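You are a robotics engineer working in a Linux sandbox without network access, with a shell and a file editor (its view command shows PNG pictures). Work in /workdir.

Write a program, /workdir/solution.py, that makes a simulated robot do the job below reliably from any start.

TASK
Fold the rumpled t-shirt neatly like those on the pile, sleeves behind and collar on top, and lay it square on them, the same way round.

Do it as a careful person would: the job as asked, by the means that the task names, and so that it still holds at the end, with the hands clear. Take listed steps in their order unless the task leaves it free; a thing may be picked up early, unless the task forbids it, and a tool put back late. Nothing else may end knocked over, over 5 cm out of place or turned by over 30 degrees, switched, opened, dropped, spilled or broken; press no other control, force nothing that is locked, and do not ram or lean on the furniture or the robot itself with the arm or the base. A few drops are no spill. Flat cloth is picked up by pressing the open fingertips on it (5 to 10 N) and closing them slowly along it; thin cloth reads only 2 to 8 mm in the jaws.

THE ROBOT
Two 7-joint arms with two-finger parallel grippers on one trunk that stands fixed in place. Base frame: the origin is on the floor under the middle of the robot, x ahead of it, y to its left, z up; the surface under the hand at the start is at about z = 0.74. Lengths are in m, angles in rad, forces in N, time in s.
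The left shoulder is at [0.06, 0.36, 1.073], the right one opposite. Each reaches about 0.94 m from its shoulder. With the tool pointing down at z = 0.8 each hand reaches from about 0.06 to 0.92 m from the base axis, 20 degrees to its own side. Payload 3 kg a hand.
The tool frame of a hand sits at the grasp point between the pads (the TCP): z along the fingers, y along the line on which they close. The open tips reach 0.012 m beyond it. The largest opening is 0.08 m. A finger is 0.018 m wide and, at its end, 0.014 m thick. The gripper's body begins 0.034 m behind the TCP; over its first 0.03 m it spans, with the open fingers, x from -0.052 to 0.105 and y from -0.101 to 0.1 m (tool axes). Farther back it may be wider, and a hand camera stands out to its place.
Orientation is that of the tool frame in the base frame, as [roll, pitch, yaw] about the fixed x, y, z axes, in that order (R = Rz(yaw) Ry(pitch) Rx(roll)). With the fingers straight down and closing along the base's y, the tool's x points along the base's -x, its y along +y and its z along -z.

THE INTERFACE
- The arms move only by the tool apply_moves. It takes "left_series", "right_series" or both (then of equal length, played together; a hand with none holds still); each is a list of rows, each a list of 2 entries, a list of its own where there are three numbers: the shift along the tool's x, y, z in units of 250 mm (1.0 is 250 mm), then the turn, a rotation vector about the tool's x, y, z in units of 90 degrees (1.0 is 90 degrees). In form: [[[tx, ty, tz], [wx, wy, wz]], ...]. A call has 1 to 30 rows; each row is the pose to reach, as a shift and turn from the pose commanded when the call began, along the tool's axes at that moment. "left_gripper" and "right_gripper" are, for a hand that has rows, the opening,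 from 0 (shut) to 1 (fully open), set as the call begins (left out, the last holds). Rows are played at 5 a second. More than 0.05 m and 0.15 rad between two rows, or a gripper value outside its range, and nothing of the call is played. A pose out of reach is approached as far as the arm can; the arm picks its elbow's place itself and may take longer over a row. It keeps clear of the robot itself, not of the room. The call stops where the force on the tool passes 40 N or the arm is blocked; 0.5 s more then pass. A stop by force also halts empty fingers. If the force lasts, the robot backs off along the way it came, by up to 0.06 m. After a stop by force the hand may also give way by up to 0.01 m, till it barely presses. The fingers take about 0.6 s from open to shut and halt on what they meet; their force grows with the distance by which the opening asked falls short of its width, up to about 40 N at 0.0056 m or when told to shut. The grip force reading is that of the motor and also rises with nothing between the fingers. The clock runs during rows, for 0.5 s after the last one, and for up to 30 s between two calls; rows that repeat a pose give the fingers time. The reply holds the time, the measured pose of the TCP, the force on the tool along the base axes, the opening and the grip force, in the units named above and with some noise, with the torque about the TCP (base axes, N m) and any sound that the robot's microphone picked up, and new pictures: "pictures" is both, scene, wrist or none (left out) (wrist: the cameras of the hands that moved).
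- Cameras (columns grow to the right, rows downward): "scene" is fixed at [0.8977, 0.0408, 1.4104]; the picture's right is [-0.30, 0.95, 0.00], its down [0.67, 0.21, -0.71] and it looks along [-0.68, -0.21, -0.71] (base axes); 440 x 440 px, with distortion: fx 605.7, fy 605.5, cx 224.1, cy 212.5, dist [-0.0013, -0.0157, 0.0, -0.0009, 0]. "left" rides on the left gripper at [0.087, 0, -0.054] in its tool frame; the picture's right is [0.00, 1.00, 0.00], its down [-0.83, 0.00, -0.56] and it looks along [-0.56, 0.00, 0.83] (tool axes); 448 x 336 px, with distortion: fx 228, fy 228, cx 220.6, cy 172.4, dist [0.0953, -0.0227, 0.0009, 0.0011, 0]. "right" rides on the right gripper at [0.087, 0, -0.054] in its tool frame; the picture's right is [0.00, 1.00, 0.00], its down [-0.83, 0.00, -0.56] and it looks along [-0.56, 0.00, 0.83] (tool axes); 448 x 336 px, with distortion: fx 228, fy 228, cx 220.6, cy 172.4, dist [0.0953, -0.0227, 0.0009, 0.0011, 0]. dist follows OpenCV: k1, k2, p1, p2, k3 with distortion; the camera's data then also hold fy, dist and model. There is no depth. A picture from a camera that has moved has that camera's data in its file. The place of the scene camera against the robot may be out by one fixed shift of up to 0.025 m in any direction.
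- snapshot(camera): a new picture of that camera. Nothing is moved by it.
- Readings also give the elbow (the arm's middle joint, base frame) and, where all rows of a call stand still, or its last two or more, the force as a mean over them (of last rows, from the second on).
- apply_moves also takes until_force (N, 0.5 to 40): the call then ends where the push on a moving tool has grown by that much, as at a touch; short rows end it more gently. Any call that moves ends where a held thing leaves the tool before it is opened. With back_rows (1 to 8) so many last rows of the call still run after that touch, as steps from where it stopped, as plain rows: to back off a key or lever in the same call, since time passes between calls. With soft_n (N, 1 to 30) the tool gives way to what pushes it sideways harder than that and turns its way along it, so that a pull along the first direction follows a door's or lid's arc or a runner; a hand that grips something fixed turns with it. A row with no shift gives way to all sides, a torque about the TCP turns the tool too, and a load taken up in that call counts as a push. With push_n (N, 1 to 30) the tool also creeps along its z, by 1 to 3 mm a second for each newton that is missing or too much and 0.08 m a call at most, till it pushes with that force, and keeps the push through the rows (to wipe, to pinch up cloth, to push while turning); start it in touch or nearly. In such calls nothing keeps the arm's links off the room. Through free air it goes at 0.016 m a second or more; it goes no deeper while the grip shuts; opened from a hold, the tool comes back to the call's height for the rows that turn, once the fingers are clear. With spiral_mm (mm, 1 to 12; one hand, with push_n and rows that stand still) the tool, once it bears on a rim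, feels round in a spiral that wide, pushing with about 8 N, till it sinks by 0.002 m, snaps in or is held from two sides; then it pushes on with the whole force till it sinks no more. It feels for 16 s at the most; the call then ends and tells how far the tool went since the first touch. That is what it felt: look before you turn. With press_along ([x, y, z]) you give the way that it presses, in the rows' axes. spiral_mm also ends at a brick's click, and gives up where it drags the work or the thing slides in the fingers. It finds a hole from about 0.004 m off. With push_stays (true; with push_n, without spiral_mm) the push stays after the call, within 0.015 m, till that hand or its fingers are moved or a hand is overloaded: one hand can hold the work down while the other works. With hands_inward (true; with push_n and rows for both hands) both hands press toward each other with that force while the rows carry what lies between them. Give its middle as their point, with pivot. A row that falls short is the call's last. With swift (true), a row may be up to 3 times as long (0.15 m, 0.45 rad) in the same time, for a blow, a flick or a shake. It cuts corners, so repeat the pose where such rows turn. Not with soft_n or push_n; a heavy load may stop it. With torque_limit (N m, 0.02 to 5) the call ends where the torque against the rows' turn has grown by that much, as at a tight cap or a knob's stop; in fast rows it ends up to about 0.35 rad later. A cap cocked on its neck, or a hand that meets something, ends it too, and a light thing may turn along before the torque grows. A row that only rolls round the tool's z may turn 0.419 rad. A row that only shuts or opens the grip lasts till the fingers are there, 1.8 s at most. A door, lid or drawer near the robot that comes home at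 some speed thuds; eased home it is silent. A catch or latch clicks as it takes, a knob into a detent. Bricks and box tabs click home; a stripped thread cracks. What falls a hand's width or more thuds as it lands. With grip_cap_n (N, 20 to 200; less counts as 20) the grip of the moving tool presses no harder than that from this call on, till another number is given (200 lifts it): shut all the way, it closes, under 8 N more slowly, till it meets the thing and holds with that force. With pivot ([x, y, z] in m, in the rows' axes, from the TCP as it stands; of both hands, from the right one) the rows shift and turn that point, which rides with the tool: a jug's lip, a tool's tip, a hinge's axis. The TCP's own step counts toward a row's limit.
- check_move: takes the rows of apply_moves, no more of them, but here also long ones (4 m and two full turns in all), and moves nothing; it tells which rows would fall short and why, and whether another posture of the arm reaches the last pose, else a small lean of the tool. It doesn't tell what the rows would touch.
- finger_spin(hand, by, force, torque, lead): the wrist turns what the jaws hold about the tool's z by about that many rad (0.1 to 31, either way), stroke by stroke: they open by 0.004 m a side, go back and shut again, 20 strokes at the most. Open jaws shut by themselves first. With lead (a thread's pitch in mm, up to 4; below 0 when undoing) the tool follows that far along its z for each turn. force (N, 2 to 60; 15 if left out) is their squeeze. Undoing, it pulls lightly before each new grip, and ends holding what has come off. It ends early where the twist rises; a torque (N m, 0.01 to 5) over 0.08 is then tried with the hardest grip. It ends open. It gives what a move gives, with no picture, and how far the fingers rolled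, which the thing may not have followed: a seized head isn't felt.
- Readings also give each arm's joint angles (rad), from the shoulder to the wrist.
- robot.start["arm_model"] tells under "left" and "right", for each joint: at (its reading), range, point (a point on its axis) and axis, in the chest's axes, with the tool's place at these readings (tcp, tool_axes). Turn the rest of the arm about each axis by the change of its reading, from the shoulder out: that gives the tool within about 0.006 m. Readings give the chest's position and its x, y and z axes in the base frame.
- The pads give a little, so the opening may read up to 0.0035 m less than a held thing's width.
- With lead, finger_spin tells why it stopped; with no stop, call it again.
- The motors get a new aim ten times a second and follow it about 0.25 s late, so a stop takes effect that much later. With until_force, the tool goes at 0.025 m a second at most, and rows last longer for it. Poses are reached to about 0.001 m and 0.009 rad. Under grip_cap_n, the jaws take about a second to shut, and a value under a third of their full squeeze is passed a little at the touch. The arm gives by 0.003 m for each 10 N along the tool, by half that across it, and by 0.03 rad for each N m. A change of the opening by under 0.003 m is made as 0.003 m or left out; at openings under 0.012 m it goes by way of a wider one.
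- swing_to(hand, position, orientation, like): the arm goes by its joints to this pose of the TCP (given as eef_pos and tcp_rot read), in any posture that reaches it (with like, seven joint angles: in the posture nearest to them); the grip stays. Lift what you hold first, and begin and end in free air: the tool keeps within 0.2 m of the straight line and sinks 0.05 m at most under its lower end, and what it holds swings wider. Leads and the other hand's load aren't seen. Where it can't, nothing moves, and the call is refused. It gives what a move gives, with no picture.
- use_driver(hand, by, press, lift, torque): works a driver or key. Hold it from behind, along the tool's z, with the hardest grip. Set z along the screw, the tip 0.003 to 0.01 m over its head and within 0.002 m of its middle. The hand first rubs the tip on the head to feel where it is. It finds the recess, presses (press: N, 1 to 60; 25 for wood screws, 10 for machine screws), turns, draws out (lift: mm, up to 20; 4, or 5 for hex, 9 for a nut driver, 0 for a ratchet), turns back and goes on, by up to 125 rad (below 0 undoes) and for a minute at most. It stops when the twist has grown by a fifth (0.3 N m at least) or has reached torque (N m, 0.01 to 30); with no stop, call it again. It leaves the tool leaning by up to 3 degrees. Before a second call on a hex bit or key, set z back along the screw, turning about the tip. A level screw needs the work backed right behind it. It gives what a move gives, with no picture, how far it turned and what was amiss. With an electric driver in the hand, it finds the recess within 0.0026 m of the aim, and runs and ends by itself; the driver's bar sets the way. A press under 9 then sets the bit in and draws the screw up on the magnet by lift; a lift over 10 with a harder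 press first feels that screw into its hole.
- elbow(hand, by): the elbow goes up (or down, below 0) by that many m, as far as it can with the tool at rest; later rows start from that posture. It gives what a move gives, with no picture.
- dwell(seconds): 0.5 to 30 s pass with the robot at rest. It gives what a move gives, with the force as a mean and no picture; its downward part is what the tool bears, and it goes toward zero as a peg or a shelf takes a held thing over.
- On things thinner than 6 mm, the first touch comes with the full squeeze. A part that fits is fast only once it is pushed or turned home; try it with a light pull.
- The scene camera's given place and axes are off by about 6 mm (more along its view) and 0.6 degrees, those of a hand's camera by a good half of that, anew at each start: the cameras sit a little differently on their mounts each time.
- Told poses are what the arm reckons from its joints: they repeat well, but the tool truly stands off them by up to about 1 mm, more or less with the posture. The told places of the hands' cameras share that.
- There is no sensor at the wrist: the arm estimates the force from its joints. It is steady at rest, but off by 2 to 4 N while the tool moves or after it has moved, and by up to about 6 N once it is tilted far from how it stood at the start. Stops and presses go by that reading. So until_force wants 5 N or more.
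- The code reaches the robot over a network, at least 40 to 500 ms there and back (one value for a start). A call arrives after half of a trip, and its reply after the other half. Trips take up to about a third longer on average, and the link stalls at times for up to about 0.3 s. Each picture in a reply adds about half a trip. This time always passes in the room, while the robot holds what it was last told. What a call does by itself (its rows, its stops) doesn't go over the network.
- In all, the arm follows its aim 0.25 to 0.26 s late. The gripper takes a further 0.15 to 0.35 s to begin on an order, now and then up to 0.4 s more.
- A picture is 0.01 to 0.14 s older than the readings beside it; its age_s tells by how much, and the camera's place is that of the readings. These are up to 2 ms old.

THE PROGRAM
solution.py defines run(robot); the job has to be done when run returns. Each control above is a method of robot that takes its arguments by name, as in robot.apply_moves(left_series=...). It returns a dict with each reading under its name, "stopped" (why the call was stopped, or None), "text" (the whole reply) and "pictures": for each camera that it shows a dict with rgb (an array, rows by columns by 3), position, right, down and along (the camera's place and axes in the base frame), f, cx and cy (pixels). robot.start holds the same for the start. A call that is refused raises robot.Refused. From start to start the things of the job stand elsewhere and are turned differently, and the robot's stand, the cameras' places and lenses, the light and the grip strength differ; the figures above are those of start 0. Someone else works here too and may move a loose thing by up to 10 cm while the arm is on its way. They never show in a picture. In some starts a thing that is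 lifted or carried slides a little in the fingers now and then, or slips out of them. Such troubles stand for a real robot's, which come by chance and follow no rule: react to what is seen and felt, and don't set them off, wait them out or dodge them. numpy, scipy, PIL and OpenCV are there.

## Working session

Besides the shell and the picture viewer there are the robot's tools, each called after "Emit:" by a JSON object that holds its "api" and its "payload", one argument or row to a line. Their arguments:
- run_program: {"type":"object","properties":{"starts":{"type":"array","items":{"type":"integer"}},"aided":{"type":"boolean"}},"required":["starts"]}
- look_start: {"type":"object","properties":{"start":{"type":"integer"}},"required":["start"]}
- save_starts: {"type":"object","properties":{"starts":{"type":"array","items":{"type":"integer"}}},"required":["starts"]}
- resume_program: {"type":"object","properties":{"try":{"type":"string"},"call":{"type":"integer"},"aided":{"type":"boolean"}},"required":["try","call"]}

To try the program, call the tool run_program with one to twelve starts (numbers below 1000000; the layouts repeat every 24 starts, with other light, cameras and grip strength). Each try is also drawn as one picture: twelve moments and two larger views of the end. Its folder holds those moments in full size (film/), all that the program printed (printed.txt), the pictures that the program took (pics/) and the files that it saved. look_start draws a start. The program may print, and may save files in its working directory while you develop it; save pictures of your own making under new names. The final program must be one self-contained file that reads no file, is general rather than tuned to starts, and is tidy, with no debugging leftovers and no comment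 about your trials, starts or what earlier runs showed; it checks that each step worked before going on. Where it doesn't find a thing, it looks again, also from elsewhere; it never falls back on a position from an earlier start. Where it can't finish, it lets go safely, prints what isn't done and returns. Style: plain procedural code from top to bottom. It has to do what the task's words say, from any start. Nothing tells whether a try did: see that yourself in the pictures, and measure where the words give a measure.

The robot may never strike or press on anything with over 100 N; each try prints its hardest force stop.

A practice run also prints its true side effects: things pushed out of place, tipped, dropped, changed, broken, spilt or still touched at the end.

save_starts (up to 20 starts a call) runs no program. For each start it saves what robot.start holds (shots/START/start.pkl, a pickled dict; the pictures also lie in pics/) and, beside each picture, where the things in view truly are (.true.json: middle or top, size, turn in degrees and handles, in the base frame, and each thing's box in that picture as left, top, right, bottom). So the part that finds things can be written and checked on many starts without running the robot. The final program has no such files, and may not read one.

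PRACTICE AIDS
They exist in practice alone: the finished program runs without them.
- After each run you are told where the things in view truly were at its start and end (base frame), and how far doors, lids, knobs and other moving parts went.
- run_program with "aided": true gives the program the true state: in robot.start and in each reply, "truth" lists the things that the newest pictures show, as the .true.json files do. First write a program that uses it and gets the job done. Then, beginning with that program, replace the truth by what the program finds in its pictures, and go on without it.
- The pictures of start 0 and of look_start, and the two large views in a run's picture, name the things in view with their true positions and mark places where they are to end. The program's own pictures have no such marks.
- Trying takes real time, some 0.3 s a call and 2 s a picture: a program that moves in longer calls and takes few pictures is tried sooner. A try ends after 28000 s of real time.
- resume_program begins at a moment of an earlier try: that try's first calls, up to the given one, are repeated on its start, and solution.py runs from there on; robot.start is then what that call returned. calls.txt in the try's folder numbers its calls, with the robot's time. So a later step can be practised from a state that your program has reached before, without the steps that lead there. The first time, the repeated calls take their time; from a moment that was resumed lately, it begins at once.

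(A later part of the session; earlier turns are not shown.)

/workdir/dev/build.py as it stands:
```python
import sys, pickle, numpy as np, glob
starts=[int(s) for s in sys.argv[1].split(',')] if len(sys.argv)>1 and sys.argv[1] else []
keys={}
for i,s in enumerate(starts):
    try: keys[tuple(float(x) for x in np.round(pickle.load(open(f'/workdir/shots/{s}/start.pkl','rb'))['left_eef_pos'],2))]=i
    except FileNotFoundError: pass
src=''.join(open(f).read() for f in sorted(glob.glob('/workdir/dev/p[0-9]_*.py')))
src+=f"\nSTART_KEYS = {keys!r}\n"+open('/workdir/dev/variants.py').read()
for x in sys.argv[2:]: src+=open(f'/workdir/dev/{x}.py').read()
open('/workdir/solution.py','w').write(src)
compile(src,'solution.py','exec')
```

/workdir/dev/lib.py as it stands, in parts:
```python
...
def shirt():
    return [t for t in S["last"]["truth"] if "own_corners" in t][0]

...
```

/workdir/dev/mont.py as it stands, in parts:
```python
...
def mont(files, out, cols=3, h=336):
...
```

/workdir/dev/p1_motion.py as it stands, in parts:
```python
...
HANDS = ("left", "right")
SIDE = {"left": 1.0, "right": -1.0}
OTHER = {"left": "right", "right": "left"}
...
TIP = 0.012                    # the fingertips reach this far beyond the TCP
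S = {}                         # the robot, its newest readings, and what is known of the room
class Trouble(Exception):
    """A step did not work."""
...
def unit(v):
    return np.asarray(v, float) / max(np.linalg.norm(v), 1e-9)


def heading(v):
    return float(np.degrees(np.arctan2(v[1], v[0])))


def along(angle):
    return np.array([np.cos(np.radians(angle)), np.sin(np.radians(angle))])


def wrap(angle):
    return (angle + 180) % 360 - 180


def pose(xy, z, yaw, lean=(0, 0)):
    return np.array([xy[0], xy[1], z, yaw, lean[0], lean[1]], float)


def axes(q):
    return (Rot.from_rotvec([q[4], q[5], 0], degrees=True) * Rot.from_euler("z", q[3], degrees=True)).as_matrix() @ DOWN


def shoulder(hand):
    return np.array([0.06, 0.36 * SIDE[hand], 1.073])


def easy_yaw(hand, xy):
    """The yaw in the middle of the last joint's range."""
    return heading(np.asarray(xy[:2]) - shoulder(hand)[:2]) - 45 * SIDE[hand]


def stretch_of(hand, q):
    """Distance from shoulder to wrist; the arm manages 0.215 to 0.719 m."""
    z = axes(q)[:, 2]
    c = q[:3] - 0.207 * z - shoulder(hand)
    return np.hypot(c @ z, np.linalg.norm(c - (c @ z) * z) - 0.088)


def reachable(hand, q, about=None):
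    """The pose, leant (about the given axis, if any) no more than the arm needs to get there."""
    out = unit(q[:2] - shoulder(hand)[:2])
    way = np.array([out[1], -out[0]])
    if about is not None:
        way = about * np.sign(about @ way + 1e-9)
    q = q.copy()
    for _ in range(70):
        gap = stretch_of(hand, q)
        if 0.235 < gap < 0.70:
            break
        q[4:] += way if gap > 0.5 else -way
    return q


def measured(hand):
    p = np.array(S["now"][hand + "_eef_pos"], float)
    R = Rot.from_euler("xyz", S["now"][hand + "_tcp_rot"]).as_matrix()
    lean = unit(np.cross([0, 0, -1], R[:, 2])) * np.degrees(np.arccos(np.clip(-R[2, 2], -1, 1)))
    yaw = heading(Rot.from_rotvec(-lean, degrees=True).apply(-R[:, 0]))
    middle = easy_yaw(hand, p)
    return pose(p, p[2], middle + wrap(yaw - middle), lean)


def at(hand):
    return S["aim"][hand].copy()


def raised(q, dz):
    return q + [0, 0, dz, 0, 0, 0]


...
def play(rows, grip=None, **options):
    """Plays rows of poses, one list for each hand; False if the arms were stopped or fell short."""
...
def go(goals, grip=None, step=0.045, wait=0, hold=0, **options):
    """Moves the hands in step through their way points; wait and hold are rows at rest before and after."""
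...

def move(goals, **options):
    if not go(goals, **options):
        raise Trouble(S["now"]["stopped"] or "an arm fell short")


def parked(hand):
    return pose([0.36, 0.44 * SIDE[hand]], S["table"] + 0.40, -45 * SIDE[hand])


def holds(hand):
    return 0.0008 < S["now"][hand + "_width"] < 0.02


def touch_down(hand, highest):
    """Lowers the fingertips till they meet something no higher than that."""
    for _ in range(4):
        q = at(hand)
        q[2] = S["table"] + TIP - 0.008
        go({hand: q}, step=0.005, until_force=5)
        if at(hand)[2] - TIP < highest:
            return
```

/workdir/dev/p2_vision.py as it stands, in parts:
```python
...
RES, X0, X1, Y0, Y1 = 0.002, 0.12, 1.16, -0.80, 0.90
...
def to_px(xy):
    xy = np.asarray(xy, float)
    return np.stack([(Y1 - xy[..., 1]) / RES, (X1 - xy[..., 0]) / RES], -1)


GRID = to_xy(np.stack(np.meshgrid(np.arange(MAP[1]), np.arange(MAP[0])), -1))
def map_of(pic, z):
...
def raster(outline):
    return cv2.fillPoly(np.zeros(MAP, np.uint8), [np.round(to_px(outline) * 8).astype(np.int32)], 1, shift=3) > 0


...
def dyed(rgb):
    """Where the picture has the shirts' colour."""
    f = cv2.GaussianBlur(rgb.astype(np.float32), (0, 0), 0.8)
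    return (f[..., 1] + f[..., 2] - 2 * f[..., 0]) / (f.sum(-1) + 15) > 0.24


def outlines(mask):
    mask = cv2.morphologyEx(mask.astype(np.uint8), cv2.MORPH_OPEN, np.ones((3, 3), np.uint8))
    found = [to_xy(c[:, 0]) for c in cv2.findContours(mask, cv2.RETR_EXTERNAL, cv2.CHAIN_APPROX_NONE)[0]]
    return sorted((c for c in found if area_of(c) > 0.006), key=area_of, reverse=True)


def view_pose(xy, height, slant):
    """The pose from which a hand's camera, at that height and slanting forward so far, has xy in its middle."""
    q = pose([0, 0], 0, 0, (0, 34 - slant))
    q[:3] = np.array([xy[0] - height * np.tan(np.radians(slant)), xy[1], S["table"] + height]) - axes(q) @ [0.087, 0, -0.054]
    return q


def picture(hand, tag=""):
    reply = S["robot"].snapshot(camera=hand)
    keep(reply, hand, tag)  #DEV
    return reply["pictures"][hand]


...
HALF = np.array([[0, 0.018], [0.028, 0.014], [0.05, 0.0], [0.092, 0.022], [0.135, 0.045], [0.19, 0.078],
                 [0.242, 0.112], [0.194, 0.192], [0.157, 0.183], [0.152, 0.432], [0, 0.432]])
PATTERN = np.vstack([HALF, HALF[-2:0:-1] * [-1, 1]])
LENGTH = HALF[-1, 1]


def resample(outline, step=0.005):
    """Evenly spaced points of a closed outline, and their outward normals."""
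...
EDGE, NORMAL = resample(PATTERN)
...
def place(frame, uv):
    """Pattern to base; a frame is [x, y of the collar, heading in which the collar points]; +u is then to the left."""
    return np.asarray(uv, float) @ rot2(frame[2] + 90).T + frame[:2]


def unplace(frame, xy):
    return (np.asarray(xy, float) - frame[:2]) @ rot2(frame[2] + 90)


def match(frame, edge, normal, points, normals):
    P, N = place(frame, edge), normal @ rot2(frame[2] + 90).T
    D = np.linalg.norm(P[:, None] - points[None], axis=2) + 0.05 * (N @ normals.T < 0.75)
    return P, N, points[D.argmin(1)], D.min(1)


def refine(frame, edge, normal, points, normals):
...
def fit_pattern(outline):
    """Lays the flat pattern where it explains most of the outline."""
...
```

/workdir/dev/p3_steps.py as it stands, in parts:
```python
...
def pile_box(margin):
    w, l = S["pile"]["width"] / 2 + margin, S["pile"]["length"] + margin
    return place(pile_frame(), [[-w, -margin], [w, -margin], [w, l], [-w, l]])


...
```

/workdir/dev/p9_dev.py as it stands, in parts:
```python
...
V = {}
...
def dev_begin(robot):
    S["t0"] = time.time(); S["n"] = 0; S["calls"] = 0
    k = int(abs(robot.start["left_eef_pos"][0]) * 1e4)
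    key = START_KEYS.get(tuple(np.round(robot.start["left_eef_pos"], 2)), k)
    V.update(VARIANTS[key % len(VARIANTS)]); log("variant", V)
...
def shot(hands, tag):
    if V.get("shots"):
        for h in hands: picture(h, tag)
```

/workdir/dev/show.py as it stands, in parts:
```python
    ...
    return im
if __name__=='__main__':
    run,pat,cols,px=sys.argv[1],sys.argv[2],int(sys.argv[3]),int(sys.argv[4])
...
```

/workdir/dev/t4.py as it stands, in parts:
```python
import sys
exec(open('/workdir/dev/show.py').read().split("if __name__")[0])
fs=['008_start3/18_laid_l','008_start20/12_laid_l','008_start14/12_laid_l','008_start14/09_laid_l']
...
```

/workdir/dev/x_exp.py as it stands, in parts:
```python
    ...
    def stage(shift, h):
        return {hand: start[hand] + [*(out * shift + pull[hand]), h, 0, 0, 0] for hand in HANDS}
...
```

View /workdir/tmp/m.png

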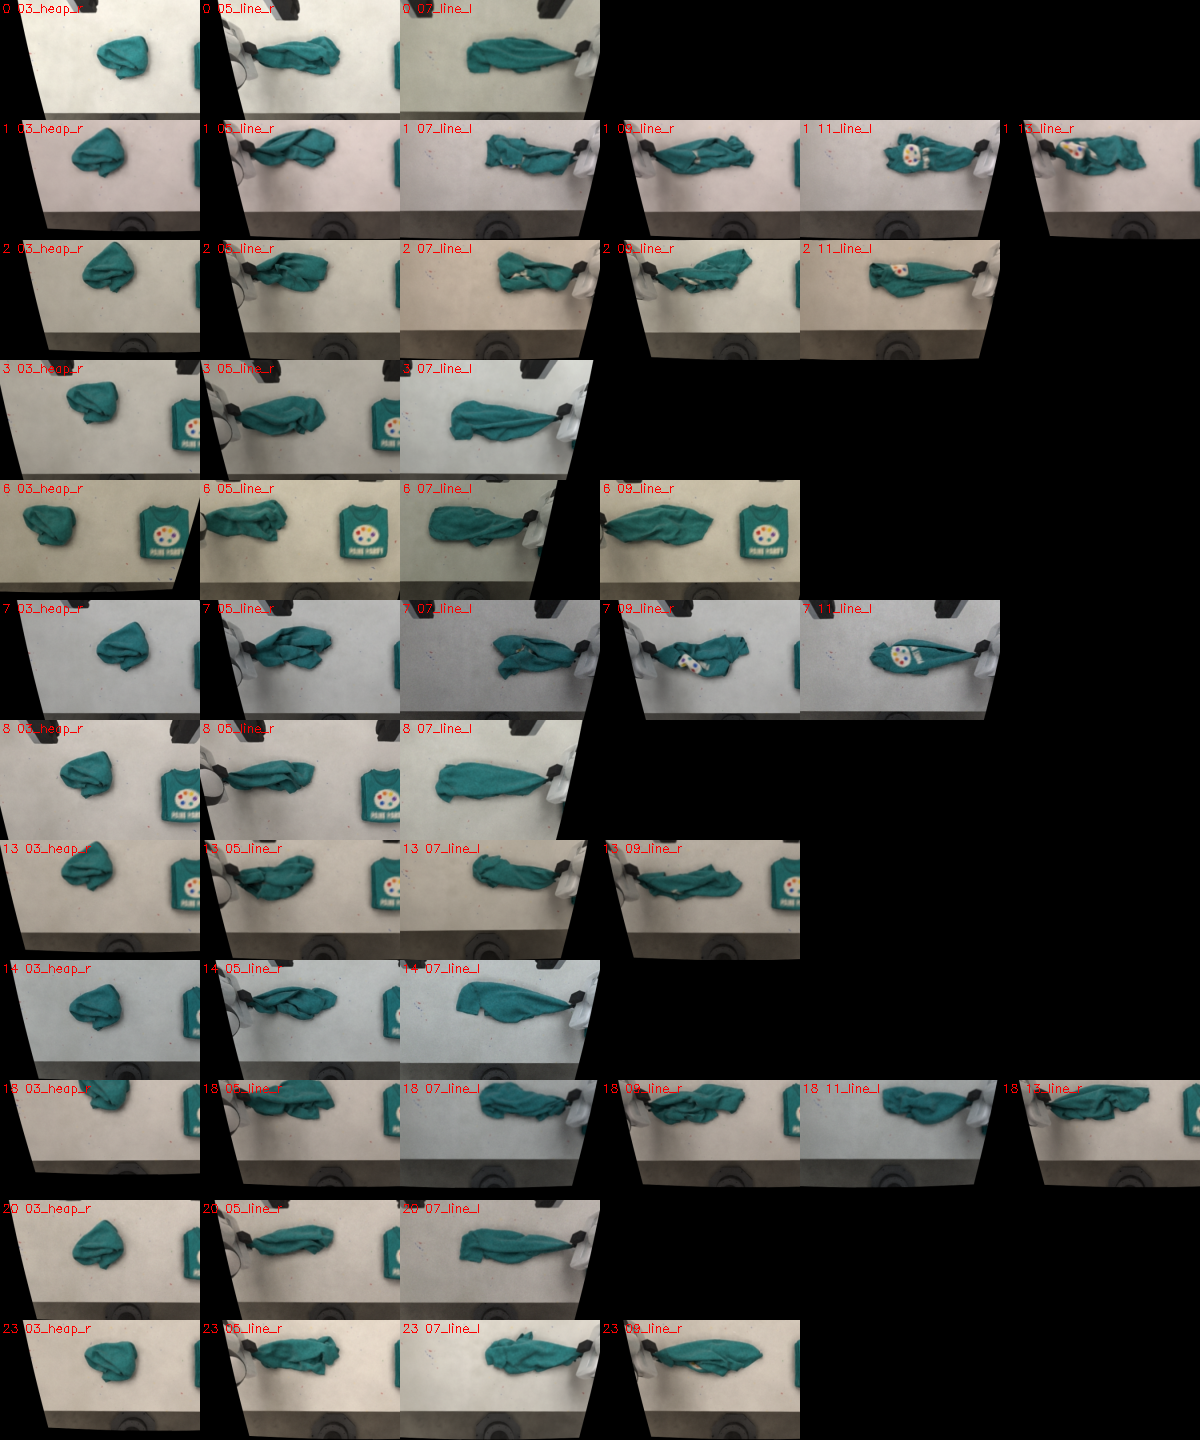

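```bash
cd /workdir; cat > dev/fitshow.py <<'E'
import sys,glob,re,pickle,time
args=sys.argv[1:]; sys.argv=['x']
exec(open('/workdir/dev/show.py').read().split("if __name__")[0])
exec(open('/workdir/dev/p3_steps.py').read())
def log(*a): pass
ims=[]
for d in sorted(glob.glob(f'/workdir/runs/{args[0]}_*'),key=lambda d:int(d.split('start')[-1])):
    for f in [f for f in sorted(glob.glob(d+'/*.pkl')) if re.search(args[1],f)]:
        p=pickle.load(open(f,'rb')); S.update(p['S']); top=map_of(p['pic'],0.744)
        mask=dyed(top)&~raster(pile_box(0.03)); o=outlines(mask)[0]
        t=time.time(); fit=fit_pattern(o); t=time.time()-t
        P=place(fit['frame'],EDGE)
        im=top[:,:,::-1].copy()
        for q,off in zip(to_px(P).astype(int),fit['off']): cv2.circle(im,tuple(map(int,q)),1,(0,255,0) if off<0.01 else (0,0,255),-1)
        c=to_px(o.mean(0)).astype(int)+200; im=np.pad(im,((200,200),(200,200),(0,0)))[c[1]-150:c[1]+150,c[0]-170:c[0]+170]
        im=cv2.resize(im,(204,180),interpolation=cv2.INTER_AREA)
        cv2.putText(im,d.split('start')[-1]+' '+f.split('/')[-1][:2]+f" s{fit['score']:.2f} c{fit['cover']:.2f} o{fit['outside']:.2f}",(2,12),0,0.4,(0,0,255),1)
        ims.append(im)
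print(t)
mont(ims,'/workdir/tmp/m.png',6,180)
E
python3 dev/fitshow.py 008 laid; grep -h "span" runs/008_start{0,3,14,20,18}/log.txt | cut -c1-12 | tr '\n' ' '; grep -h "lay<lay_by" runs/008_start{3,14}/log.txt | cut -c1-220 | head -14
```

```text
0.31619858741760254
span 0.48670 span 0.39620 span 0.272 span 0.272 span 0.50300 span 0.37762 span 0.38971 span 0.37525 span 0.37482 span 0.54170 span 0.29134 span 0.29404 span 0.28970 span 0.272 span 0.53220 span 0.29277 span 0.29782 span 0.29362 span 0.272 span 0.46090 span 0.33430 span 0.352 span 0.352 span 0.36872 #40 lay<lay_by_shoulders t=102.3/975 | l [0.263, 0.211, 1.21] [-28, 0, 0] F[-1.2, -0.5, 0.3] w=0.0018 g=43.1 | r [0.263, -0.166, 1.211] [28, 0, 0] F[0.6, -0.1, -0.6] w=0.0032 g=43.0
#41 lay<lay_by_shoulders t=106.6/1026 | l [0.741, 0.21, 0.77] [-28, 0, 0] F[-2.2, 0.0, 0.9] w=0.0018 g=43.6 | r [0.74, -0.167, 0.769] [28, 0, 0] F[0.1, 1.0, 1.2] w=0.0032 g=43.7
#51 lay<lay_by_shoulders t=132.9/1198 | l [0.263, 0.217, 1.211] [-29, 0, 0] F[-2.4, -0.2, 0.6] w=0.0018 g=43.2 | r [0.262, -0.171, 1.209] [27, 0, 0] F[1.0, 0.6, 0.0] w=0.0032 g=43.0
#52 lay<lay_by_shoulders t=137.8/1239 | l [0.742, 0.217, 0.77] [-29, 0, 0] F[-1.5, -0.5, 0.0] w=0.0018 g=43.2 | r [0.741, -0.173, 0.77] [27, 0, 0] F[0.8, 0.5, 0.1] w=0.0032 g=43.2
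#62 lay<lay_by_shoulders t=165.0/1402 | l [0.262, 0.209, 1.21] [-27, 0, 0] F[-0.5, -1.4, 1.0] w=0.0028 g=42.8 | r [0.262, -0.164, 1.209] [29, 0, 0] F[1.1, 0.8, 0.5] w=0.0028 g=43.2
#63 lay<lay_by_shoulders t=169.4/1458 | l [0.74, 0.21, 0.768] [-27, 0, 0] F[-2.6, -0.8, 0.5] w=0.0028 g=43.1 | r [0.74, -0.166, 0.767] [29, 0, 0] F[-1.5, 0.4, 1.3] w=0.0028 g=42.6
#73 lay<lay_by_shoulders t=199.4/1637 | l [0.26, 0.209, 1.207] [-27, 0, 0] F[-2.2, -1.2, -0.4] w=0.0032 g=4.7 | r [0.261, -0.165, 1.209] [29, 0, 0] F[0.1, 1.2, 0.0] w=0.0028 g=42.4
#74 lay<lay_by_shoulders t=203.7/1660 | l [0.741, 0.21, 0.77] [-27, 0, 0] F[-2.8, -2.3, -0.2] w=0.0032 g=5.2 | r [0.74, -0.166, 0.769] [29, 0, 0] F[-0.1, 1.4, 0.2] w=0.0028 g=43.0
#40 lay<lay_by_shoulders t=91.0/845 | l [0.282, 0.143, 1.208] [-117, 0, 0] F[-0.1, 0.9, 0.3] w=0.0029 g=39.9 | r [0.286, -0.144, 1.211] [118, 0, 0] F[-0.6, -1.2, -2.0] w=0.003 g=40.2
#41 lay<lay_by_shoulders t=95.6/937 | l [0.763, 0.147, 0.77] [-117, 0, 0] F[-0.7, 0.4, -2.6] w=0.003 g=39.9 | r [0.762, -0.146, 0.77] [118, 0, 0] F[-3.0, 0.4, -1.2] w=0.0032 g=40.0
#51 lay<lay_by_shoulders t=123.1/1161 | l [0.283, 0.149, 1.208] [-115, 0, 0] F[0.6, 0.9, -1.1] w=0.0033 g=39.8 | r [0.283, -0.149, 1.208] [120, 0, 0] F[-1.0, 2.4, 0.1] w=0.0034 g=15.2
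#52 lay<lay_by_shoulders t=127.1/1216 | l [0.762, 0.148, 0.768] [-116, 0, 0] F[-0.1, -1.1, 0.1] w=0.0033 g=40.2 | r [0.761, -0.148, 0.766] [120, 0, 0] F[-0.6, 1.4, -1.1] w=0.0034 g=15.8
#62 lay<lay_by_shoulders t=150.9/1390 | l [0.283, 0.145, 1.209] [-117, 0, 0] F[-0.1, -0.4, 0.1] w=0.0039 g=40.5 | r [0.283, -0.145, 1.209] [119, 0, 0] F[-2.3, 0.0, 0.1] w=0.0032 g=33.5
#63 lay<lay_by_shoulders t=155.5/1439 | l [0.762, 0.145, 0.769] [-117, 0, 0] F[-1.3, -1.6, -1.4] w=0.0039 g=39.8 | r [0.762, -0.145, 0.769] [119, 0, 0] F[-2.6, 1.9, 0.2] w=0.0032 g=33.1
```

View /workdir/tmp/m.png

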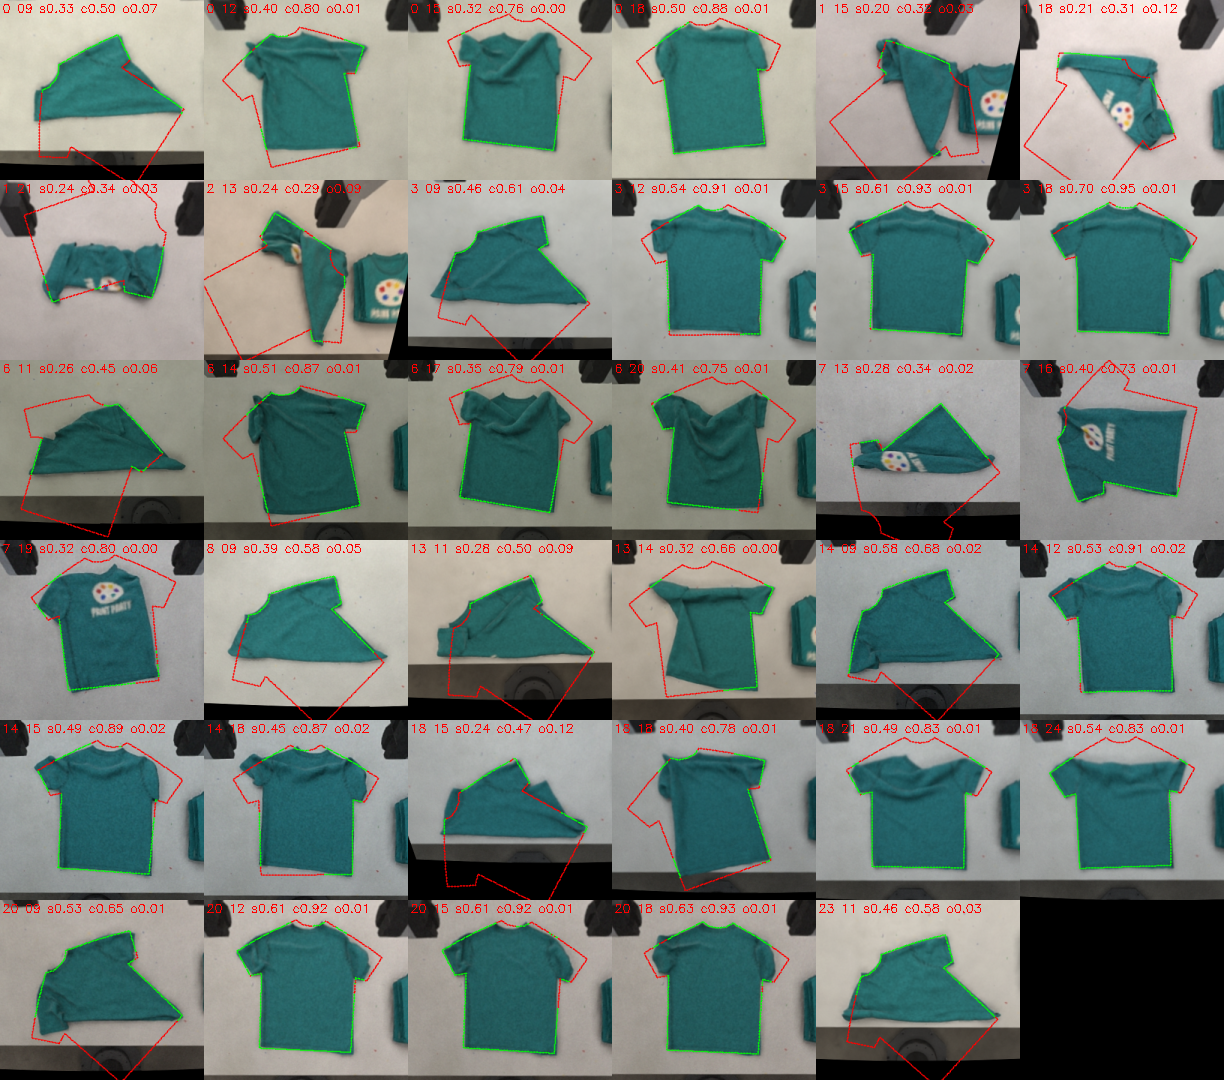

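```bash
cd /workdir; cp dev/p3_steps.py dev/old_p3.txt; python3 - <<'E'
s=open('dev/p1_motion.py').read()
a=s.index('def reachable'); b=s.index('def measured')
s=s[:a]+'''def lean_of(q):
    return np.linalg.norm(q[4:])


def in_reach(hand, q):
    return 0.235 < stretch_of(hand, q) < 0.695 + 0.0003 * lean_of(q)


def reachable(hand, q, about=None):
    """The pose, leant (about the given axis, if any) no more than the arm needs to get there."""
    out = unit(q[:2] - shoulder(hand)[:2])
    way = np.array([out[1], -out[0]])
    if about is not None:
        way = about * np.sign(about @ way + 1e-9)
    q = q.copy()
    for _ in range(90):
        if in_reach(hand, q) or lean_of(q) > 62:
            break
        q[4:] += way if stretch_of(hand, q) > 0.5 else -way
    return q


def tip_pose(hand, xy, z, yaw, lean=(0, 0), about=None):
    """The pose with the fingertips at that place."""
    easy = easy_yaw(hand, xy)
    q = pose(xy, z, easy + wrap(yaw - easy), lean)
    for _ in range(2):
        q[:3] = [*xy, z] - TIP * axes(q)[:, 2]
        q = reachable(hand, q, about)
    return q


'''+s[b:]
a=s.index('def move(')
s=s[:a]+'''def move(goals, **options):
    if not go(goals, **options):
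        raise Trouble(S["now"]["stopped"] or "an arm fell short")


def through(stages, **options):
    """Moves through stages, each of which has a pose for every moving hand."""
    move({hand: [stage[hand] for stage in stages] for hand in stages[0]}, **options)


def above_things(hand):
    return raised(at(hand), max(0, S["table"] + 0.16 - at(hand)[2]))


def parking(hand):
    return [above_things(hand), pose([0.36, 0.44 * SIDE[hand]], S["table"] + 0.40, -45 * SIDE[hand])]


def holds(hand):
    return 0.0008 < S["now"][hand + "_width"] < 0.02


def touch_down(hand, lowest):
    """Lowers the fingertips till they meet something, and tells its height."""
    for _ in range(4):
        q = at(hand)
        q[2] = lowest + TIP
        go({hand: q}, step=0.005, until_force=5)
        if S["now"][hand + "_ft_force"][2] > 3 or not S["now"]["stopped"]:
            break
    return at(hand)[2] - TIP
'''
open('dev/p1_motion.py','w').write(s)

s=open('dev/p2_vision.py').read()
s+='''

def crossing(uv, axis, value):
    """The least and the greatest other coordinate at which an outline passes that u (axis 0) or v (axis 1)."""
    on = uv[abs(uv[:, axis] - value) < 0.004, 1 - axis]
    if not len(on):
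        raise Trouble("the shirt is out of shape")
    return np.array([on.min(), on.max()])


def neck_of(outline, frame):
    """The middle between the collar's tips, and how far the outline there strays from the pattern."""
    points, normals = resample(outline)
    uv = unplace(frame, points)
    collar = (abs(EDGE[:, 0]) < 0.08) & (EDGE[:, 1] < 0.1)
    top = uv[abs(uv[:, 0]) < 0.07, 1].min()
    found = [refine([*place(frame, [u, top]), frame[2]], EDGE[collar], NORMAL[collar], points, normals) for u in (-0.02, 0, 0.02)]
    misfit = [match(f, EDGE[collar], NORMAL[collar], points, normals)[3].mean() for f in found]
    return found[np.argmin(misfit)][:2], min(misfit)
'''
open('dev/p2_vision.py','w').write(s)
E
cat > dev/p3_steps.py <<'E'


# ---------------------------------------------------------------- looking round

def pile_shape(pic, z):
    """Middle, collar heading, width and length of the pile's outline at that height, and the middle of its print."""
    mask = dyed(map_of(pic, z))
    found = [c for c in outlines(mask) if "pile" not in S or np.linalg.norm(c.mean(0) - S["pile"]["middle"]) < 0.2]
    prints = [cv2.erode(raster(c).astype(np.uint8), np.ones((7, 7))).astype(bool) & ~mask for c in found]
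    if not found or max(p.sum() for p in prints) < 200:
        raise Trouble("the pile is not in view")
    best = int(np.argmax([p.sum() for p in prints]))
    printed = GRID[prints[best]].mean(0)
    middle, size, angle = cv2.minAreaRect(found[best].astype(np.float32))
    angle += 90 * (size[1] > size[0])
    angle += 180 * (along(angle) @ (printed - middle) > 0)
    return dict(middle=np.array(middle), angle=wrap(angle), width=min(size), length=max(size), printed=printed,
                print_area=prints[best].sum() * RES ** 2, outline=found[best])


def view_pile(tag=""):
    move({"right": [above_things("right"), view_pose(S["pile"]["middle"], 0.45, 4)], "left": parking("left")},
         grip={"left": 1, "right": 1}, hold=1)
    return picture("right", tag)


def measure_pile(pic):
    top = S["pile"]["top"]
    S["pile"] = dict(pile_shape(pic, top - 0.008), top=top)
    S["pile"]["printed"], S["pile"]["print_area"] = (pile_shape(pic, top)[key] for key in ("printed", "print_area"))
    log("pile", {k: np.round(v, 4).tolist() for k, v in S["pile"].items() if k != "outline"})  #DEV


def survey():
    """Finds the table's height and near edge, the pile, and a place to work."""
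    for xy in ([0.58, -0.15], [0.6, -0.45], [0.7, 0.0]):
        move({"right": view_pose(xy, 0.56, 14), "left": parking("left")}, grip={"left": 1, "right": 1}, hold=1)
        first = picture("right", "survey")
        try:
            middle = pile_shape(first, S["table"] + 0.05)["middle"]
            break
        except Trouble:
            continue
    else:
        raise Trouble("the pile was not found")
    top = map_of(first, S["table"])
    grey = cv2.GaussianBlur(top.astype(np.float32).mean(-1), (0, 0), 1.5)
    col, row = to_px(middle + [0, 0.2]).astype(int)
    strip = np.median(grey[row:, col - 40:col + 40], axis=1)
    S["near"] = X1 - (row + np.argmax(strip < 0.6 * np.median(strip[:60]))) * RES
    room = cv2.distanceTransform((~dyed(top)).astype(np.uint8), cv2.DIST_L2, 5) * RES
    bare = GRID[(room > 0.13) & (GRID[..., 0] > max(0.34, S["near"] + 0.04)) & (GRID[..., 1] > middle[1])]
    spot = bare[np.argmin(np.linalg.norm(bare - middle - [-0.15, 0.25], axis=1))]
    move({"right": [tip_pose("right", spot, S["table"] + up, 0) for up in (0.2, 0.03)]}, grip={"right": 0.3})
    S["table"] = touch_down("right", S["table"] - 0.04)
    S["pile"] = dict(middle=middle)
    second = view_pile("pile")
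    seen = [pile_shape(pic, S["table"])["printed"] for pic in (first, second)]
    a, b = [(pic["position"][:2] - s) / (pic["position"][2] - S["table"]) for pic, s in zip((first, second), seen)]
    S["pile"]["top"] = S["table"] + (seen[1] - seen[0]) @ (a - b) / ((a - b) @ (a - b))
    measure_pile(second)
    S["bench"] = np.array([max(S["near"] + 0.03, 0.335) + LENGTH, max(0.0, pile_side() + 0.27), 0.0])
    log("table", S["table"], "near", S["near"], "bench", S["bench"])  #DEV


def pile_frame():
    pile = S["pile"]
    return np.array([*(pile["middle"] + along(pile["angle"]) * (FOLDED - pile["length"] / 2)), pile["angle"]])


def pile_box(margin):
    w, l = S["pile"]["width"] / 2 + margin, FOLDED + margin
    return place(pile_frame(), [[-w, -margin], [w, -margin], [w, l], [-w, l]])


def pile_side():
    """The y of the pile's left side."""
    return pile_box(0.0)[:, 1].max()


def look(hand, xy, tag="", also=None):
    """The shirt on the table: its outline, where its print shows, and whether the picture cuts it off."""
    move({hand: [above_things(hand), view_pose(xy, 0.56, 14)], **(also or {})}, grip={hand: 1}, hold=1)
    pic = picture(hand, tag)
    eye, box = pic["position"], pile_box(0.016)
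    shadow = eye[:2] + (box - eye[:2]) * (eye[2] - S["table"]) / (eye[2] - S["pile"]["top"])
    top = map_of(pic, S["table"] + 0.004)
    mask = dyed(top) & ~raster(cv2.convexHull(np.vstack([box, shadow]).astype(np.float32))[:, 0])
    found = outlines(mask)
    if not found:
        raise Trouble("the shirt is not in view")
    cloth = raster(found[0]).astype(np.uint8)
    bright = top.sum(-1) > np.median(top[cloth > 0].sum(-1))
    return dict(outline=found[0], printed=(cv2.erode(cloth, np.ones((7, 7))) > 0) & ~mask & bright,
                cut=(top.sum(-1)[cv2.dilate(cloth, np.ones((7, 7))) > 0] == 0).sum() > 20)


def find_shirt(tag=""):
    """Looks for the shirt with both hands free, from several places if need be."""
    xy = place(S["bench"], [0, 0.24])
    for shift in ([0.15, 0.3], [0.15, -0.4], [-0.1, 0.2], [0, 0]):
        hand = "left" if xy[1] > -0.15 else "right"
        try:
            view = look(hand, xy, tag, {OTHER[hand]: parking(OTHER[hand])})
        except Trouble:
            xy = place(S["bench"], [0, 0.24]) + shift
            continue
        if not view["cut"]:
            return view
        xy = np.clip(view["outline"].mean(0), [0.45, -0.5], [0.85, 0.6])
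    raise Trouble("the shirt was not found")


# ---------------------------------------------------------------- taking hold

def body(q, margin=0.0):
    """The corners of the gripper body's underside."""
    x0, x1, y = -0.052 - margin, 0.105 + margin, 0.101 + margin
    return np.array([[x0, -y, -0.034], [x1, -y, -0.034], [x1, y, -0.034], [x0, y, -0.034]]) @ axes(q).T + q[:3]


def overlap(a, b):
    return cv2.intersectConvexConvex(a[:, :2].astype(np.float32), b[:, :2].astype(np.float32))[0] > 1e-6


def flat_pose(hand, xy, yaw):
    """A pose with both fingertips on the table."""
    return tip_pose(hand, xy, S["table"], yaw, about=along(yaw + 90))


def grasp_pose(hand, xy, closing, turn=0.0, avoid=None):
    """A free pose at xy that closes as nearly as can be along that heading, and leaves the wrist room for the turn."""
    options = []
    for off in range(-180, 180, 10):
        q = flat_pose(hand, xy, closing + 90 + off)
        strain = max(abs(q[3] - easy_yaw(hand, xy)), abs(q[3] + turn - easy_yaw(hand, xy)))
        if (in_reach(hand, q) and abs(q[3] - easy_yaw(hand, xy)) < 150 and body(q)[:, 2].min() > S["table"] + 0.008
                and not overlap(body(q, 0.008), pile_box(0.0)) and (avoid is None or not overlap(body(q, 0.008), body(avoid, 0.008)))):
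            options.append((min(abs(off), 180 - abs(off)) + 0.8 * lean_of(q) + 0.1 * strain + 10 * max(0, strain - 135), q))
    if not options:
        raise Trouble("no hand can get at the shirt there")
    return min(options, key=lambda option: option[0])[1]


def pinch(poses, opening=0.04, clear=0.014):
    """Presses the open fingertips on the cloth and closes them along it."""
    hands = list(poses)
    for lift in (0.2, 0.04):
        through([{hand: raised(poses[hand], up) for hand in hands} for up in (lift, clear)], grip={hand: opening / 0.08 for hand in hands})
        play({hand: [raised(at(hand), -0.005)] * 4 for hand in hands}, push_n=7)
        play({hand: [at(hand)] * 2 for hand in hands}, {hand: 0 for hand in hands}, push_n=7)
        hands = [hand for hand in hands if not holds(hand)]
        if not hands:
            return
    raise Trouble("the fingers caught no cloth")


def let_go(hands, opening=0.04):
    move({hand: raised(at(hand), 0.10) for hand in hands}, grip={hand: opening / 0.08 for hand in hands}, wait=5)


def tip_of(outline, way, inset=0.015):
    """A spot just inside the outline's farthest point that way, and the heading across that tip."""
    p = outline[np.argmax(outline @ way)]
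    inward = unit(unit(outline[np.linalg.norm(outline - p, axis=1) < 0.04].mean(0) - p) - way)
    return p + inset * inward, heading(inward) + 90


# ---------------------------------------------------------------- opening the shirt out

def draw_out(hand):
    """Lifts the held shirt clear and lays it out in a line towards the hand's own side."""
    s, z = SIDE[hand], S["table"]
    x, y, yaw = max(0.5, S["near"] + 0.24), max(0.0, pile_side() + 0.33), -70 * s
    move({hand: [raised(at(hand), 0.15), pose([x, y - 0.08 * s], z + 0.56, yaw), pose([x, y - 0.15 * s], z + 0.50, yaw),
                 pose([x, y + 0.24 * s], z + 0.06, yaw)], OTHER[hand]: parking(OTHER[hand])})


def lay(end, way, depth, widest):
    """Lifts the shirt by both hands, draws it taut and lays it down trailing, with the hands going that way to end."""
    left, right = at("left"), at("right")
    middle, span = (left + right)[:2] / 2, np.linalg.norm((left - right)[:2])
    angle, final = 90 + wrap(heading(left - right) - 90), 90 + wrap(2 * way) / 2
    yaws = {hand: at(hand)[3] - angle for hand in HANDS}

    def pair(centre, up, angle, span):
        poses = {}
        for hand in HANDS:
            xy = centre + SIDE[hand] * along(angle) * span / 2
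            easy = easy_yaw(hand, xy)
            poses[hand] = tip_pose(hand, xy, S["table"] + up, np.clip(yaws[hand] + angle, easy - 135, easy + 135))
        return poses

    for back in np.arange(depth + 0.05, 0.2, -0.01):
        start = end - back * along(way)
        if all(in_reach(hand, q) and lean_of(q) < 50 for hand, q in pair(start, depth + 0.04, final, max(span, widest)).items()):
            break
    through([pair(middle + (start - middle) * t, 0.12 + (depth - 0.08) * min(1, 1.5 * t), angle + (final - angle) * t, span)
             for t in (0, 1 / 3, 2 / 3, 1)])
    if widest > span + 0.005:
        firm = all(S["now"][hand + "_grasp_force"] > 10 for hand in HANDS)
        go(pair(start, depth + 0.04, final, widest if firm else max(span, 0.9 * widest)), step=0.005, until_force=5)
        tips = [at(hand)[:3] + TIP * axes(at(hand))[:, 2] for hand in HANDS]
        span = max(span, np.linalg.norm(tips[0] - tips[1]) - 0.008)
    log("span", round(span, 3), "back", round(back, 2))  #DEV
    if not all(holds(hand) for hand in HANDS):
        raise Trouble("the shirt slipped")
    through([pair(end - along(way) * b, up, final, span) for b, up in ((back - 0.02, depth), (0.06, 0.05), (0, 0.015))])
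    let_go(HANDS)


def untangle(outline, way):
    """Takes the shirt by its farthest tip, over and over, till the hands have two far corners; lays it out by them."""
    spot = tip_of(outline, along(way), 0.02)
    hand = "left" if np.linalg.norm(spot[0] - shoulder("left")[:2]) < 0.8 or spot[0][1] > 0 else "right"
    pinch({hand: grasp_pose(hand, *spot)}, 0.045, 0.03)
    for count in range(7):
        draw_out(hand)
        held, other = at(hand)[:2], OTHER[hand]
        outline = look(other, held - [0, 0.39 * SIDE[hand]], "line")["outline"]
        far = outline[np.argmax(np.linalg.norm(outline - held, axis=1))]
        log("length", round(np.linalg.norm(far - held), 3))  #DEV
        pinch({other: grasp_pose(other, *tip_of(outline, unit(far - held)), avoid=at(hand))}, 0.045, 0.02)
        if np.linalg.norm(far - held) > (0.43 if count < 4 else 0.39) or count == 6:
            break
        let_go([hand])
        hand = other
    lay(np.array([max(0.42, S["near"] + 0.06), max(0.0, pile_side() + 0.36)]), 180, 0.32, 0.55)


def corner_spots(outline, frame):
    """Where to pinch, and along which heading, at those corners of the pattern that the outline really has."""
    uv, spots = unplace(frame, outline), {}
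    for s in (1, -1):
        for name, corner, out, inset, closing in (("hem", HALF[9], [1, 1], [0.027, 0.015], 90), ("cuff", HALF[6], [1, -0.4], None, 0),
                                                  ("shoulder", [0.15, 0.054], None, [0.007, -0.013], 62)):
            gap = np.linalg.norm(uv - np.multiply(corner, [s, 1]), axis=1)
            if gap.min() > (0.07 if name == "cuff" else 0.05):
                continue
            near = uv[gap < gap.min() + 0.05]
            if name == "cuff":
                spots[name, s] = tip_of(place(frame, near), unit(place(frame, np.multiply(out, [s, 1])) - frame[:2]), 0.018)
                continue
            p = uv[np.argmin(gap)] if out is None else near[np.argmax(near @ np.multiply(out, [s, 1]))]
            spots[name, s] = (place(frame, p - np.multiply(inset, [s, 1])), frame[2] - s * closing)
    return spots


def lay_options(view, fit, face_up):
    """Ways to take the shirt and lay it anew, best first: name, the left and the right hand's spots, and the lay."""
    outline, options, r = view["outline"], [], 1 if face_up else -1
    if fit["score"] > 0.25 and fit["cover"] > 0.42:
        spots = corner_spots(outline, fit["frame"])
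        bench = S["bench"]
        options.append(("hem", spots.get(("hem", r)), spots.get(("hem", -r)), (place(bench, [0, LENGTH - 0.015]), 180, 0.42, 0.26)))
        options.append(("shoulders", spots.get(("shoulder", r)), spots.get(("shoulder", -r)), (place(bench, [0, 0.07]), 0, 0.40, 0.31)))
        end = np.array([max(0.42, S["near"] + 0.10), max(0.03, pile_side() + 0.20) + 0.16])
        for order in (1, -1):
            for s in (r, -r):
                options.append(("side", *[spots.get(("cuff", s)), spots.get(("hem", s))][::order], (end, 180 - 15 * s * r, 0.40, 0.34)))
    a = outline[np.argmax(np.linalg.norm(outline - outline.mean(0), axis=1))]
    b = outline[np.argmax(np.linalg.norm(outline - a, axis=1))]
    across = along(heading(a - b) + 90)
    across *= np.sign((outline.mean(0) - a) @ across)
    if np.linalg.norm(a - b) > 0.42 and ((outline - a) @ across).max() > 0.17 and fit["cover"] < 0.6:
        apex = tip_of(outline, across)
        ends = [tip_of(outline, unit(unit(p - q) - 0.3 * across)) for p, q in ((a, b), (b, a))]
        pair = sorted([apex, max(ends, key=lambda e: np.linalg.norm(e[0] - apex[0]))], key=lambda spot: -spot[0][1])
        options.append(("apex", *pair, (place(S["bench"], [0, 0.10]), 0, 0.38, 0.48)))
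    return [o for o in options if o[1] and o[2] and abs(wrap(heading(o[1][0] - o[2][0]) - 90)) < 105]


def spread(view, fit, face_up, done):
    """One step towards a shirt that lies flat and face up with its collar away; done lists the earlier steps."""
    options = lay_options(view, fit, face_up)
    for name, left, right, how in sorted(options, key=lambda o: done[-2:] == [o[0]] * 2):
        if done[-5:].count(name) >= 4:
            continue
        turn = wrap(90 + wrap(2 * how[1]) / 2 - heading(left[0] - right[0]))
        try:
            poses = {"left": grasp_pose("left", *left, turn=turn)}
            poses["right"] = grasp_pose("right", *right, turn=turn, avoid=poses["left"])
        except Trouble:
            continue
        done.append(name)
        log("==", name)  #DEV
        pinch(poses)
        lay(*how)
        return
    done.append("untangle")
    log("== untangle")  #DEV
    untangle(view["outline"], (73, 150, 20, 110)[(done.count("untangle") - 1) % 4])


# ---------------------------------------------------------------- folding

def flat_frame(view, fit):
    """The shirt's frame if it lies flat enough to be folded, else None."""
    if fit["cover"] < 0.8 or abs(wrap(fit["frame"][2] - S["pile"]["angle"])) > 25:
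        return None
    outline = view["outline"]
    neck, misfit = neck_of(outline, fit["frame"])
    uv = unplace(fit["frame"], outline)
    waist = place(fit["frame"], [np.mean([crossing(uv, 1, v).mean() for v in (0.32, 0.35, 0.38)]), 0.35])
    frame = np.array([*neck, heading(neck - waist)])
    uv = unplace(frame, outline)
    hem = np.array([crossing(uv, 0, u)[1] for u in (-0.09, 0, 0.09)])
    width = np.array([np.ptp(crossing(uv, 1, v)) for v in (0.25, 0.31, 0.38)])
    shoulders = np.array([crossing(uv, 0, u)[0] for u in (-0.1, 0.1)])
    sleeves = min(uv[:, 0].max(), -uv[:, 0].min())
    printed = view["printed"].sum() * RES ** 2 / S["pile"]["print_area"]
    log("flat?", *(np.round(x, 3) for x in (frame, "misfit" and misfit, hem, width, shoulders, sleeves, printed)), "print at", np.round(unplace(frame, GRID[view["printed"]].mean(0)), 3))  #DEV
    good = (misfit < 0.006 and hem.min() > 0.41 and np.ptp(hem) < 0.025 and width.min() > 0.285 and abs(shoulders - 0.026).max() < 0.018
            and sleeves > 0.17 and printed > 0.7)
    return frame if good else None


def tuck(frame, outline, s, drag):
    """Lifts the shirt along the fold line on side s, so that the side and its sleeve hang down, and lays it back on them."""
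    u = s * V["line"]
    top, hem = crossing(unplace(frame, outline), 0, u)
    spots = [(place(frame, [u, top + 0.022]), frame[2] + 180), (place(frame, [u, hem - 0.02]), frame[2])]
    far = min(HANDS, key=lambda hand: lean_of(flat_pose(hand, *spots[0])) + 22 * (SIDE[hand] == s) * (abs(frame[1]) < 0.07)
              + 22 * (SIDE[hand] * frame[1] < -0.07))
    pinch({far: flat_pose(far, *spots[0]), OTHER[far]: flat_pose(OTHER[far], *spots[1])}, 0.036, 0.012)
    out, taut = along(frame[2] + 90 * s), 0.004 * along(frame[2])
    held = {hand: at(hand) + [*(taut if hand == far else -taut), 0, 0, 0, 0] for hand in HANDS}
    path = [(-0.03, 0.06), (-0.09, 0.125), (-0.15, 0.155), (-0.15, 0.155), (-0.15, 0.155),
            (-0.10, 0.115), (drag / 2 - 0.05, 0.06), (drag - 0.024, 0.025), (drag - 0.012, 0.008)]
    through([{hand: q + [*(out * shift), up, 0, 0, 0] for hand, q in held.items()} for shift, up in path], step=0.025)
    let_go(HANDS, 0.032)


STATIONS = np.arange(0.06, 0.40, 0.03)


def sides_of(outline, frame):
    """The right and the left edge (u) at each station down the shirt."""
    uv = unplace(frame, outline)
    return np.array([crossing(uv, 1, v) for v in STATIONS]).T


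def fold_sides(frame, outline):
    """Folds both sides behind; gives the strip's frame and outline."""
    half = S["pile"]["width"] / 2
    tuck(frame, outline, -1, V["drag1"])
    outline = find_shirt("side")["outline"]
    frame = np.array([*neck_of(outline, frame + [*(along(frame[2] - 90) * V["drag1"]), 0])[0], frame[2]])
    edge = sides_of(outline, frame)[0]
    slope, offset = np.polyfit(STATIONS, edge, 1)
    log("edge", np.round(edge, 3), np.round(frame, 3))  #DEV
    if abs(edge - offset - slope * STATIONS).max() > 0.02 or abs(offset + half) > 0.025:
        raise Trouble("the first side did not fold straight")
    frame = np.array([*place(frame, [0.6 * (offset + V["line"] + 0.004), 0]), frame[2] + np.degrees(slope)])
    tuck(frame, outline, 1, V["drag2"])
    view = find_shirt("side")
    outline = view["outline"]
    neck, misfit = neck_of(outline, frame + [*(along(frame[2] + 90) * V["drag2"]), 0])
    frame = np.array([*neck, frame[2]])
    slope, offset = np.polyfit(STATIONS, sides_of(outline, frame).mean(0), 1)
    frame = np.array([*place(frame, [offset, 0]), frame[2] + np.degrees(slope)])
    edges = sides_of(outline, frame)
    uv = unplace(frame, outline)
    log("strip", np.round(frame, 3), "neck off", round(offset, 3), "misfit", round(misfit, 4), "v", np.round([uv[:, 1].min(), uv[:, 1].max()], 3),  #DEV
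        "print at", np.round(unplace(frame, GRID[view["printed"]].mean(0)), 3), "\n", np.round(edges, 3))  #DEV
    if abs(abs(edges) - half).max() > 0.03 or abs(offset) > 0.02:
        raise Trouble("the sides did not fold straight")
    return frame, outline


def lay_on_pile(frame, outline):
    """Lifts the strip by its middle, so that it hangs in two, and lays it on the pile with the collar's half on top."""
    measure_pile(view_pile("pile"))
    fold = FOLDED - 0.004
    right, left = crossing(unplace(frame, outline), 1, fold)
    span, u = left - right - 0.04, (left + right) / 2

    def pair(frame, u, v, z, lean=8):
        leans = {"left": -lean, "right": 8}
        return {hand: tip_pose(hand, place(frame, [u + SIDE[hand] * span / 2, v]), z, frame[2] - 90 * SIDE[hand],
                               leans[hand] * along(frame[2])) for hand in HANDS}

    pinch(pair(frame, u, fold, S["table"]), V["mid"], 0.016)
    through([pair(frame, u, fold - on, S["table"] + up) for on, up in ((0, 0.012), (0.10, 0.135), (0.16, 0.245), (0.12, 0.325))], step=0.025)
    pile, top = pile_frame(), S["pile"]["top"]
    for short in np.arange(0, 0.06, 0.002):
        u, v = min(short, 0.008), 0.012 + short
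        if all(in_reach(hand, q) for up in (0.205, 0.25) for hand, q in pair(pile, u, v, top + up, 26).items()):
            break
    last = FOLDED - 0.012 + min(short / 2, 0.008)
    log("short", short)  #DEV
    through([pair(pile, u, v, top + 0.25, 26)], step=0.025, hold=3)
    shot(["right"], "hang")  #DEV
    path = ((v, 0.205), ((v + last) / 2, 0.105), (last - 0.017, 0.034), (last, 0.016))
    through([pair(pile, u, v, top + up, 26) for v, up in path], step=0.025)
    let_go(HANDS, 0.036)


def check_pile():
    pic = view_pile("end")
    shape = pile_shape(pic, S["pile"]["top"] + 0.015)
    uv = unplace(pile_frame(), shape["outline"])
    printed = pile_shape(pic, S["pile"]["top"] + 0.028)
    log("end uv", np.round(uv.min(0), 3), np.round(uv.max(0), 3), "print off", np.round(printed["printed"] - S["pile"]["printed"], 3),  #DEV
        round(printed["print_area"] / S["pile"]["print_area"], 2))  #DEV
    return True


def set_down():
    """Gets the shirt out of the hands and onto the table after a step has gone wrong."""
    holding = sorted((hand for hand in HANDS if holds(hand) and at(hand)[2] > S["table"] + 0.07), key=lambda hand: -at(hand)[2])
    try:
        if holding:
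            play({OTHER[holding[0]]: [at(OTHER[holding[0]])] * 4}, {OTHER[holding[0]]: 1})
            move({OTHER[holding[0]]: parking(OTHER[holding[0]])})
            draw_out(holding[0])
    except Trouble:
        pass
    go({hand: above_things(hand) for hand in HANDS}, grip={hand: 0.5 for hand in HANDS}, wait=5)
    for hand in HANDS:
        go({hand: parking(hand)})


def job():
    survey()
    done = []
    for _ in range(20):
        if S["now"]["clock"] > V["limit"]: break  #DEV
        try:
            view = find_shirt("laid")
            fit = fit_pattern(view["outline"])
            chest = raster(place(fit["frame"], [[-0.07, 0.06], [0.07, 0.06], [0.07, 0.2], [-0.07, 0.2]])) & raster(view["outline"])
            face_up = (view["printed"] & chest).sum() > 0.1 * chest.sum() + 20
            log("fit", *(np.round(fit[k], 3) for k in ("frame", "score", "outside", "cover")), "up" if face_up else "down")  #DEV
            frame = flat_frame(view, fit) if face_up else None
            if frame is None and face_up and fit["cover"] > 0.85 and len(done) > 4 and abs(fit["frame"][2]) < 25: frame = fit["frame"]  #DEV
            if frame is None:
                spread(view, fit, face_up, done)
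                continue
            done.append("fold")
            log("== fold")  #DEV
            lay_on_pile(*fold_sides(frame, view["outline"]))
            if check_pile():
                return True
        except Trouble as trouble:
            log("TROUBLE", trouble)  #DEV
            print("Starting that step again:", trouble)
            set_down()
    return False


def run(robot):
    S.update(robot=robot, now=robot.start, table=0.74)
    S["aim"] = {hand: measured(hand) for hand in HANDS}
    dev_begin(robot)  #DEV
    try:
        finished = job()
    except (Trouble, robot.Refused) as trouble:
        log("FATAL", trouble)  #DEV
        print(trouble)
        finished = False
    except Exception:  #DEV
        import traceback; log(traceback.format_exc()); finished = False  #DEV
    for hand in HANDS:
        go({hand: parking(hand)}, grip={hand: 1})
    print("The shirt lies folded on the pile." if finished else "Not done: the shirt does not lie neatly folded on the pile.")
E
python3 - <<'E'
s=open('/workdir/dev/p2_vision.py').read()
s=s.replace("LENGTH = HALF[-1, 1]\n","LENGTH = HALF[-1, 1]\nFOLDED = 0.53 * LENGTH         # from the collar to the fold across\n")
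open('/workdir/dev/p2_vision.py','w').write(s)
E
cat > dev/variants.py <<'E'
VARIANTS = [dict(line=0.085, drag1=0.02, drag2=0.01, mid=0.04, limit=400, shots=1), dict(line=0.085, drag1=0.03, drag2=0.025, mid=0.055, limit=400, shots=1)]
E
python3 dev/build.py ""; grep -n "ft_force" -r runs/00[4-7]*/log.txt | head -0; grep -h "touched" runs/00[5-7]*/log.txt | cut -c1-170 | head -12; cat runs/008_start1/log.txt | grep -i "short\|Error\|Trouble" | cut -c1-400
```

```text
#86 pinch<pinch_pair t=231.2/1978 | l [0.763, -0.099, 0.903] [-172, -11, -45] F[17.9, 18.6, 8.9] w=0.0347 g=0.2 | r [0.652, -0.207, 0.884] [43, 1, -1] F[-21.8, -18.0, -8.1] w=0.0347 g=0.1 SHORT None want {'left': [0.768, -0.124, 0.766, -191.446, -10.716, -52.926], 'right': [0.681, -0.179, 0.766, 44.554, 0.0, 0.0]} :: : [[1.0, 0.0, 0.0001], [0.0, 1.0, -0.0001], [-0.0001, 0.0001, 1.0]]
```

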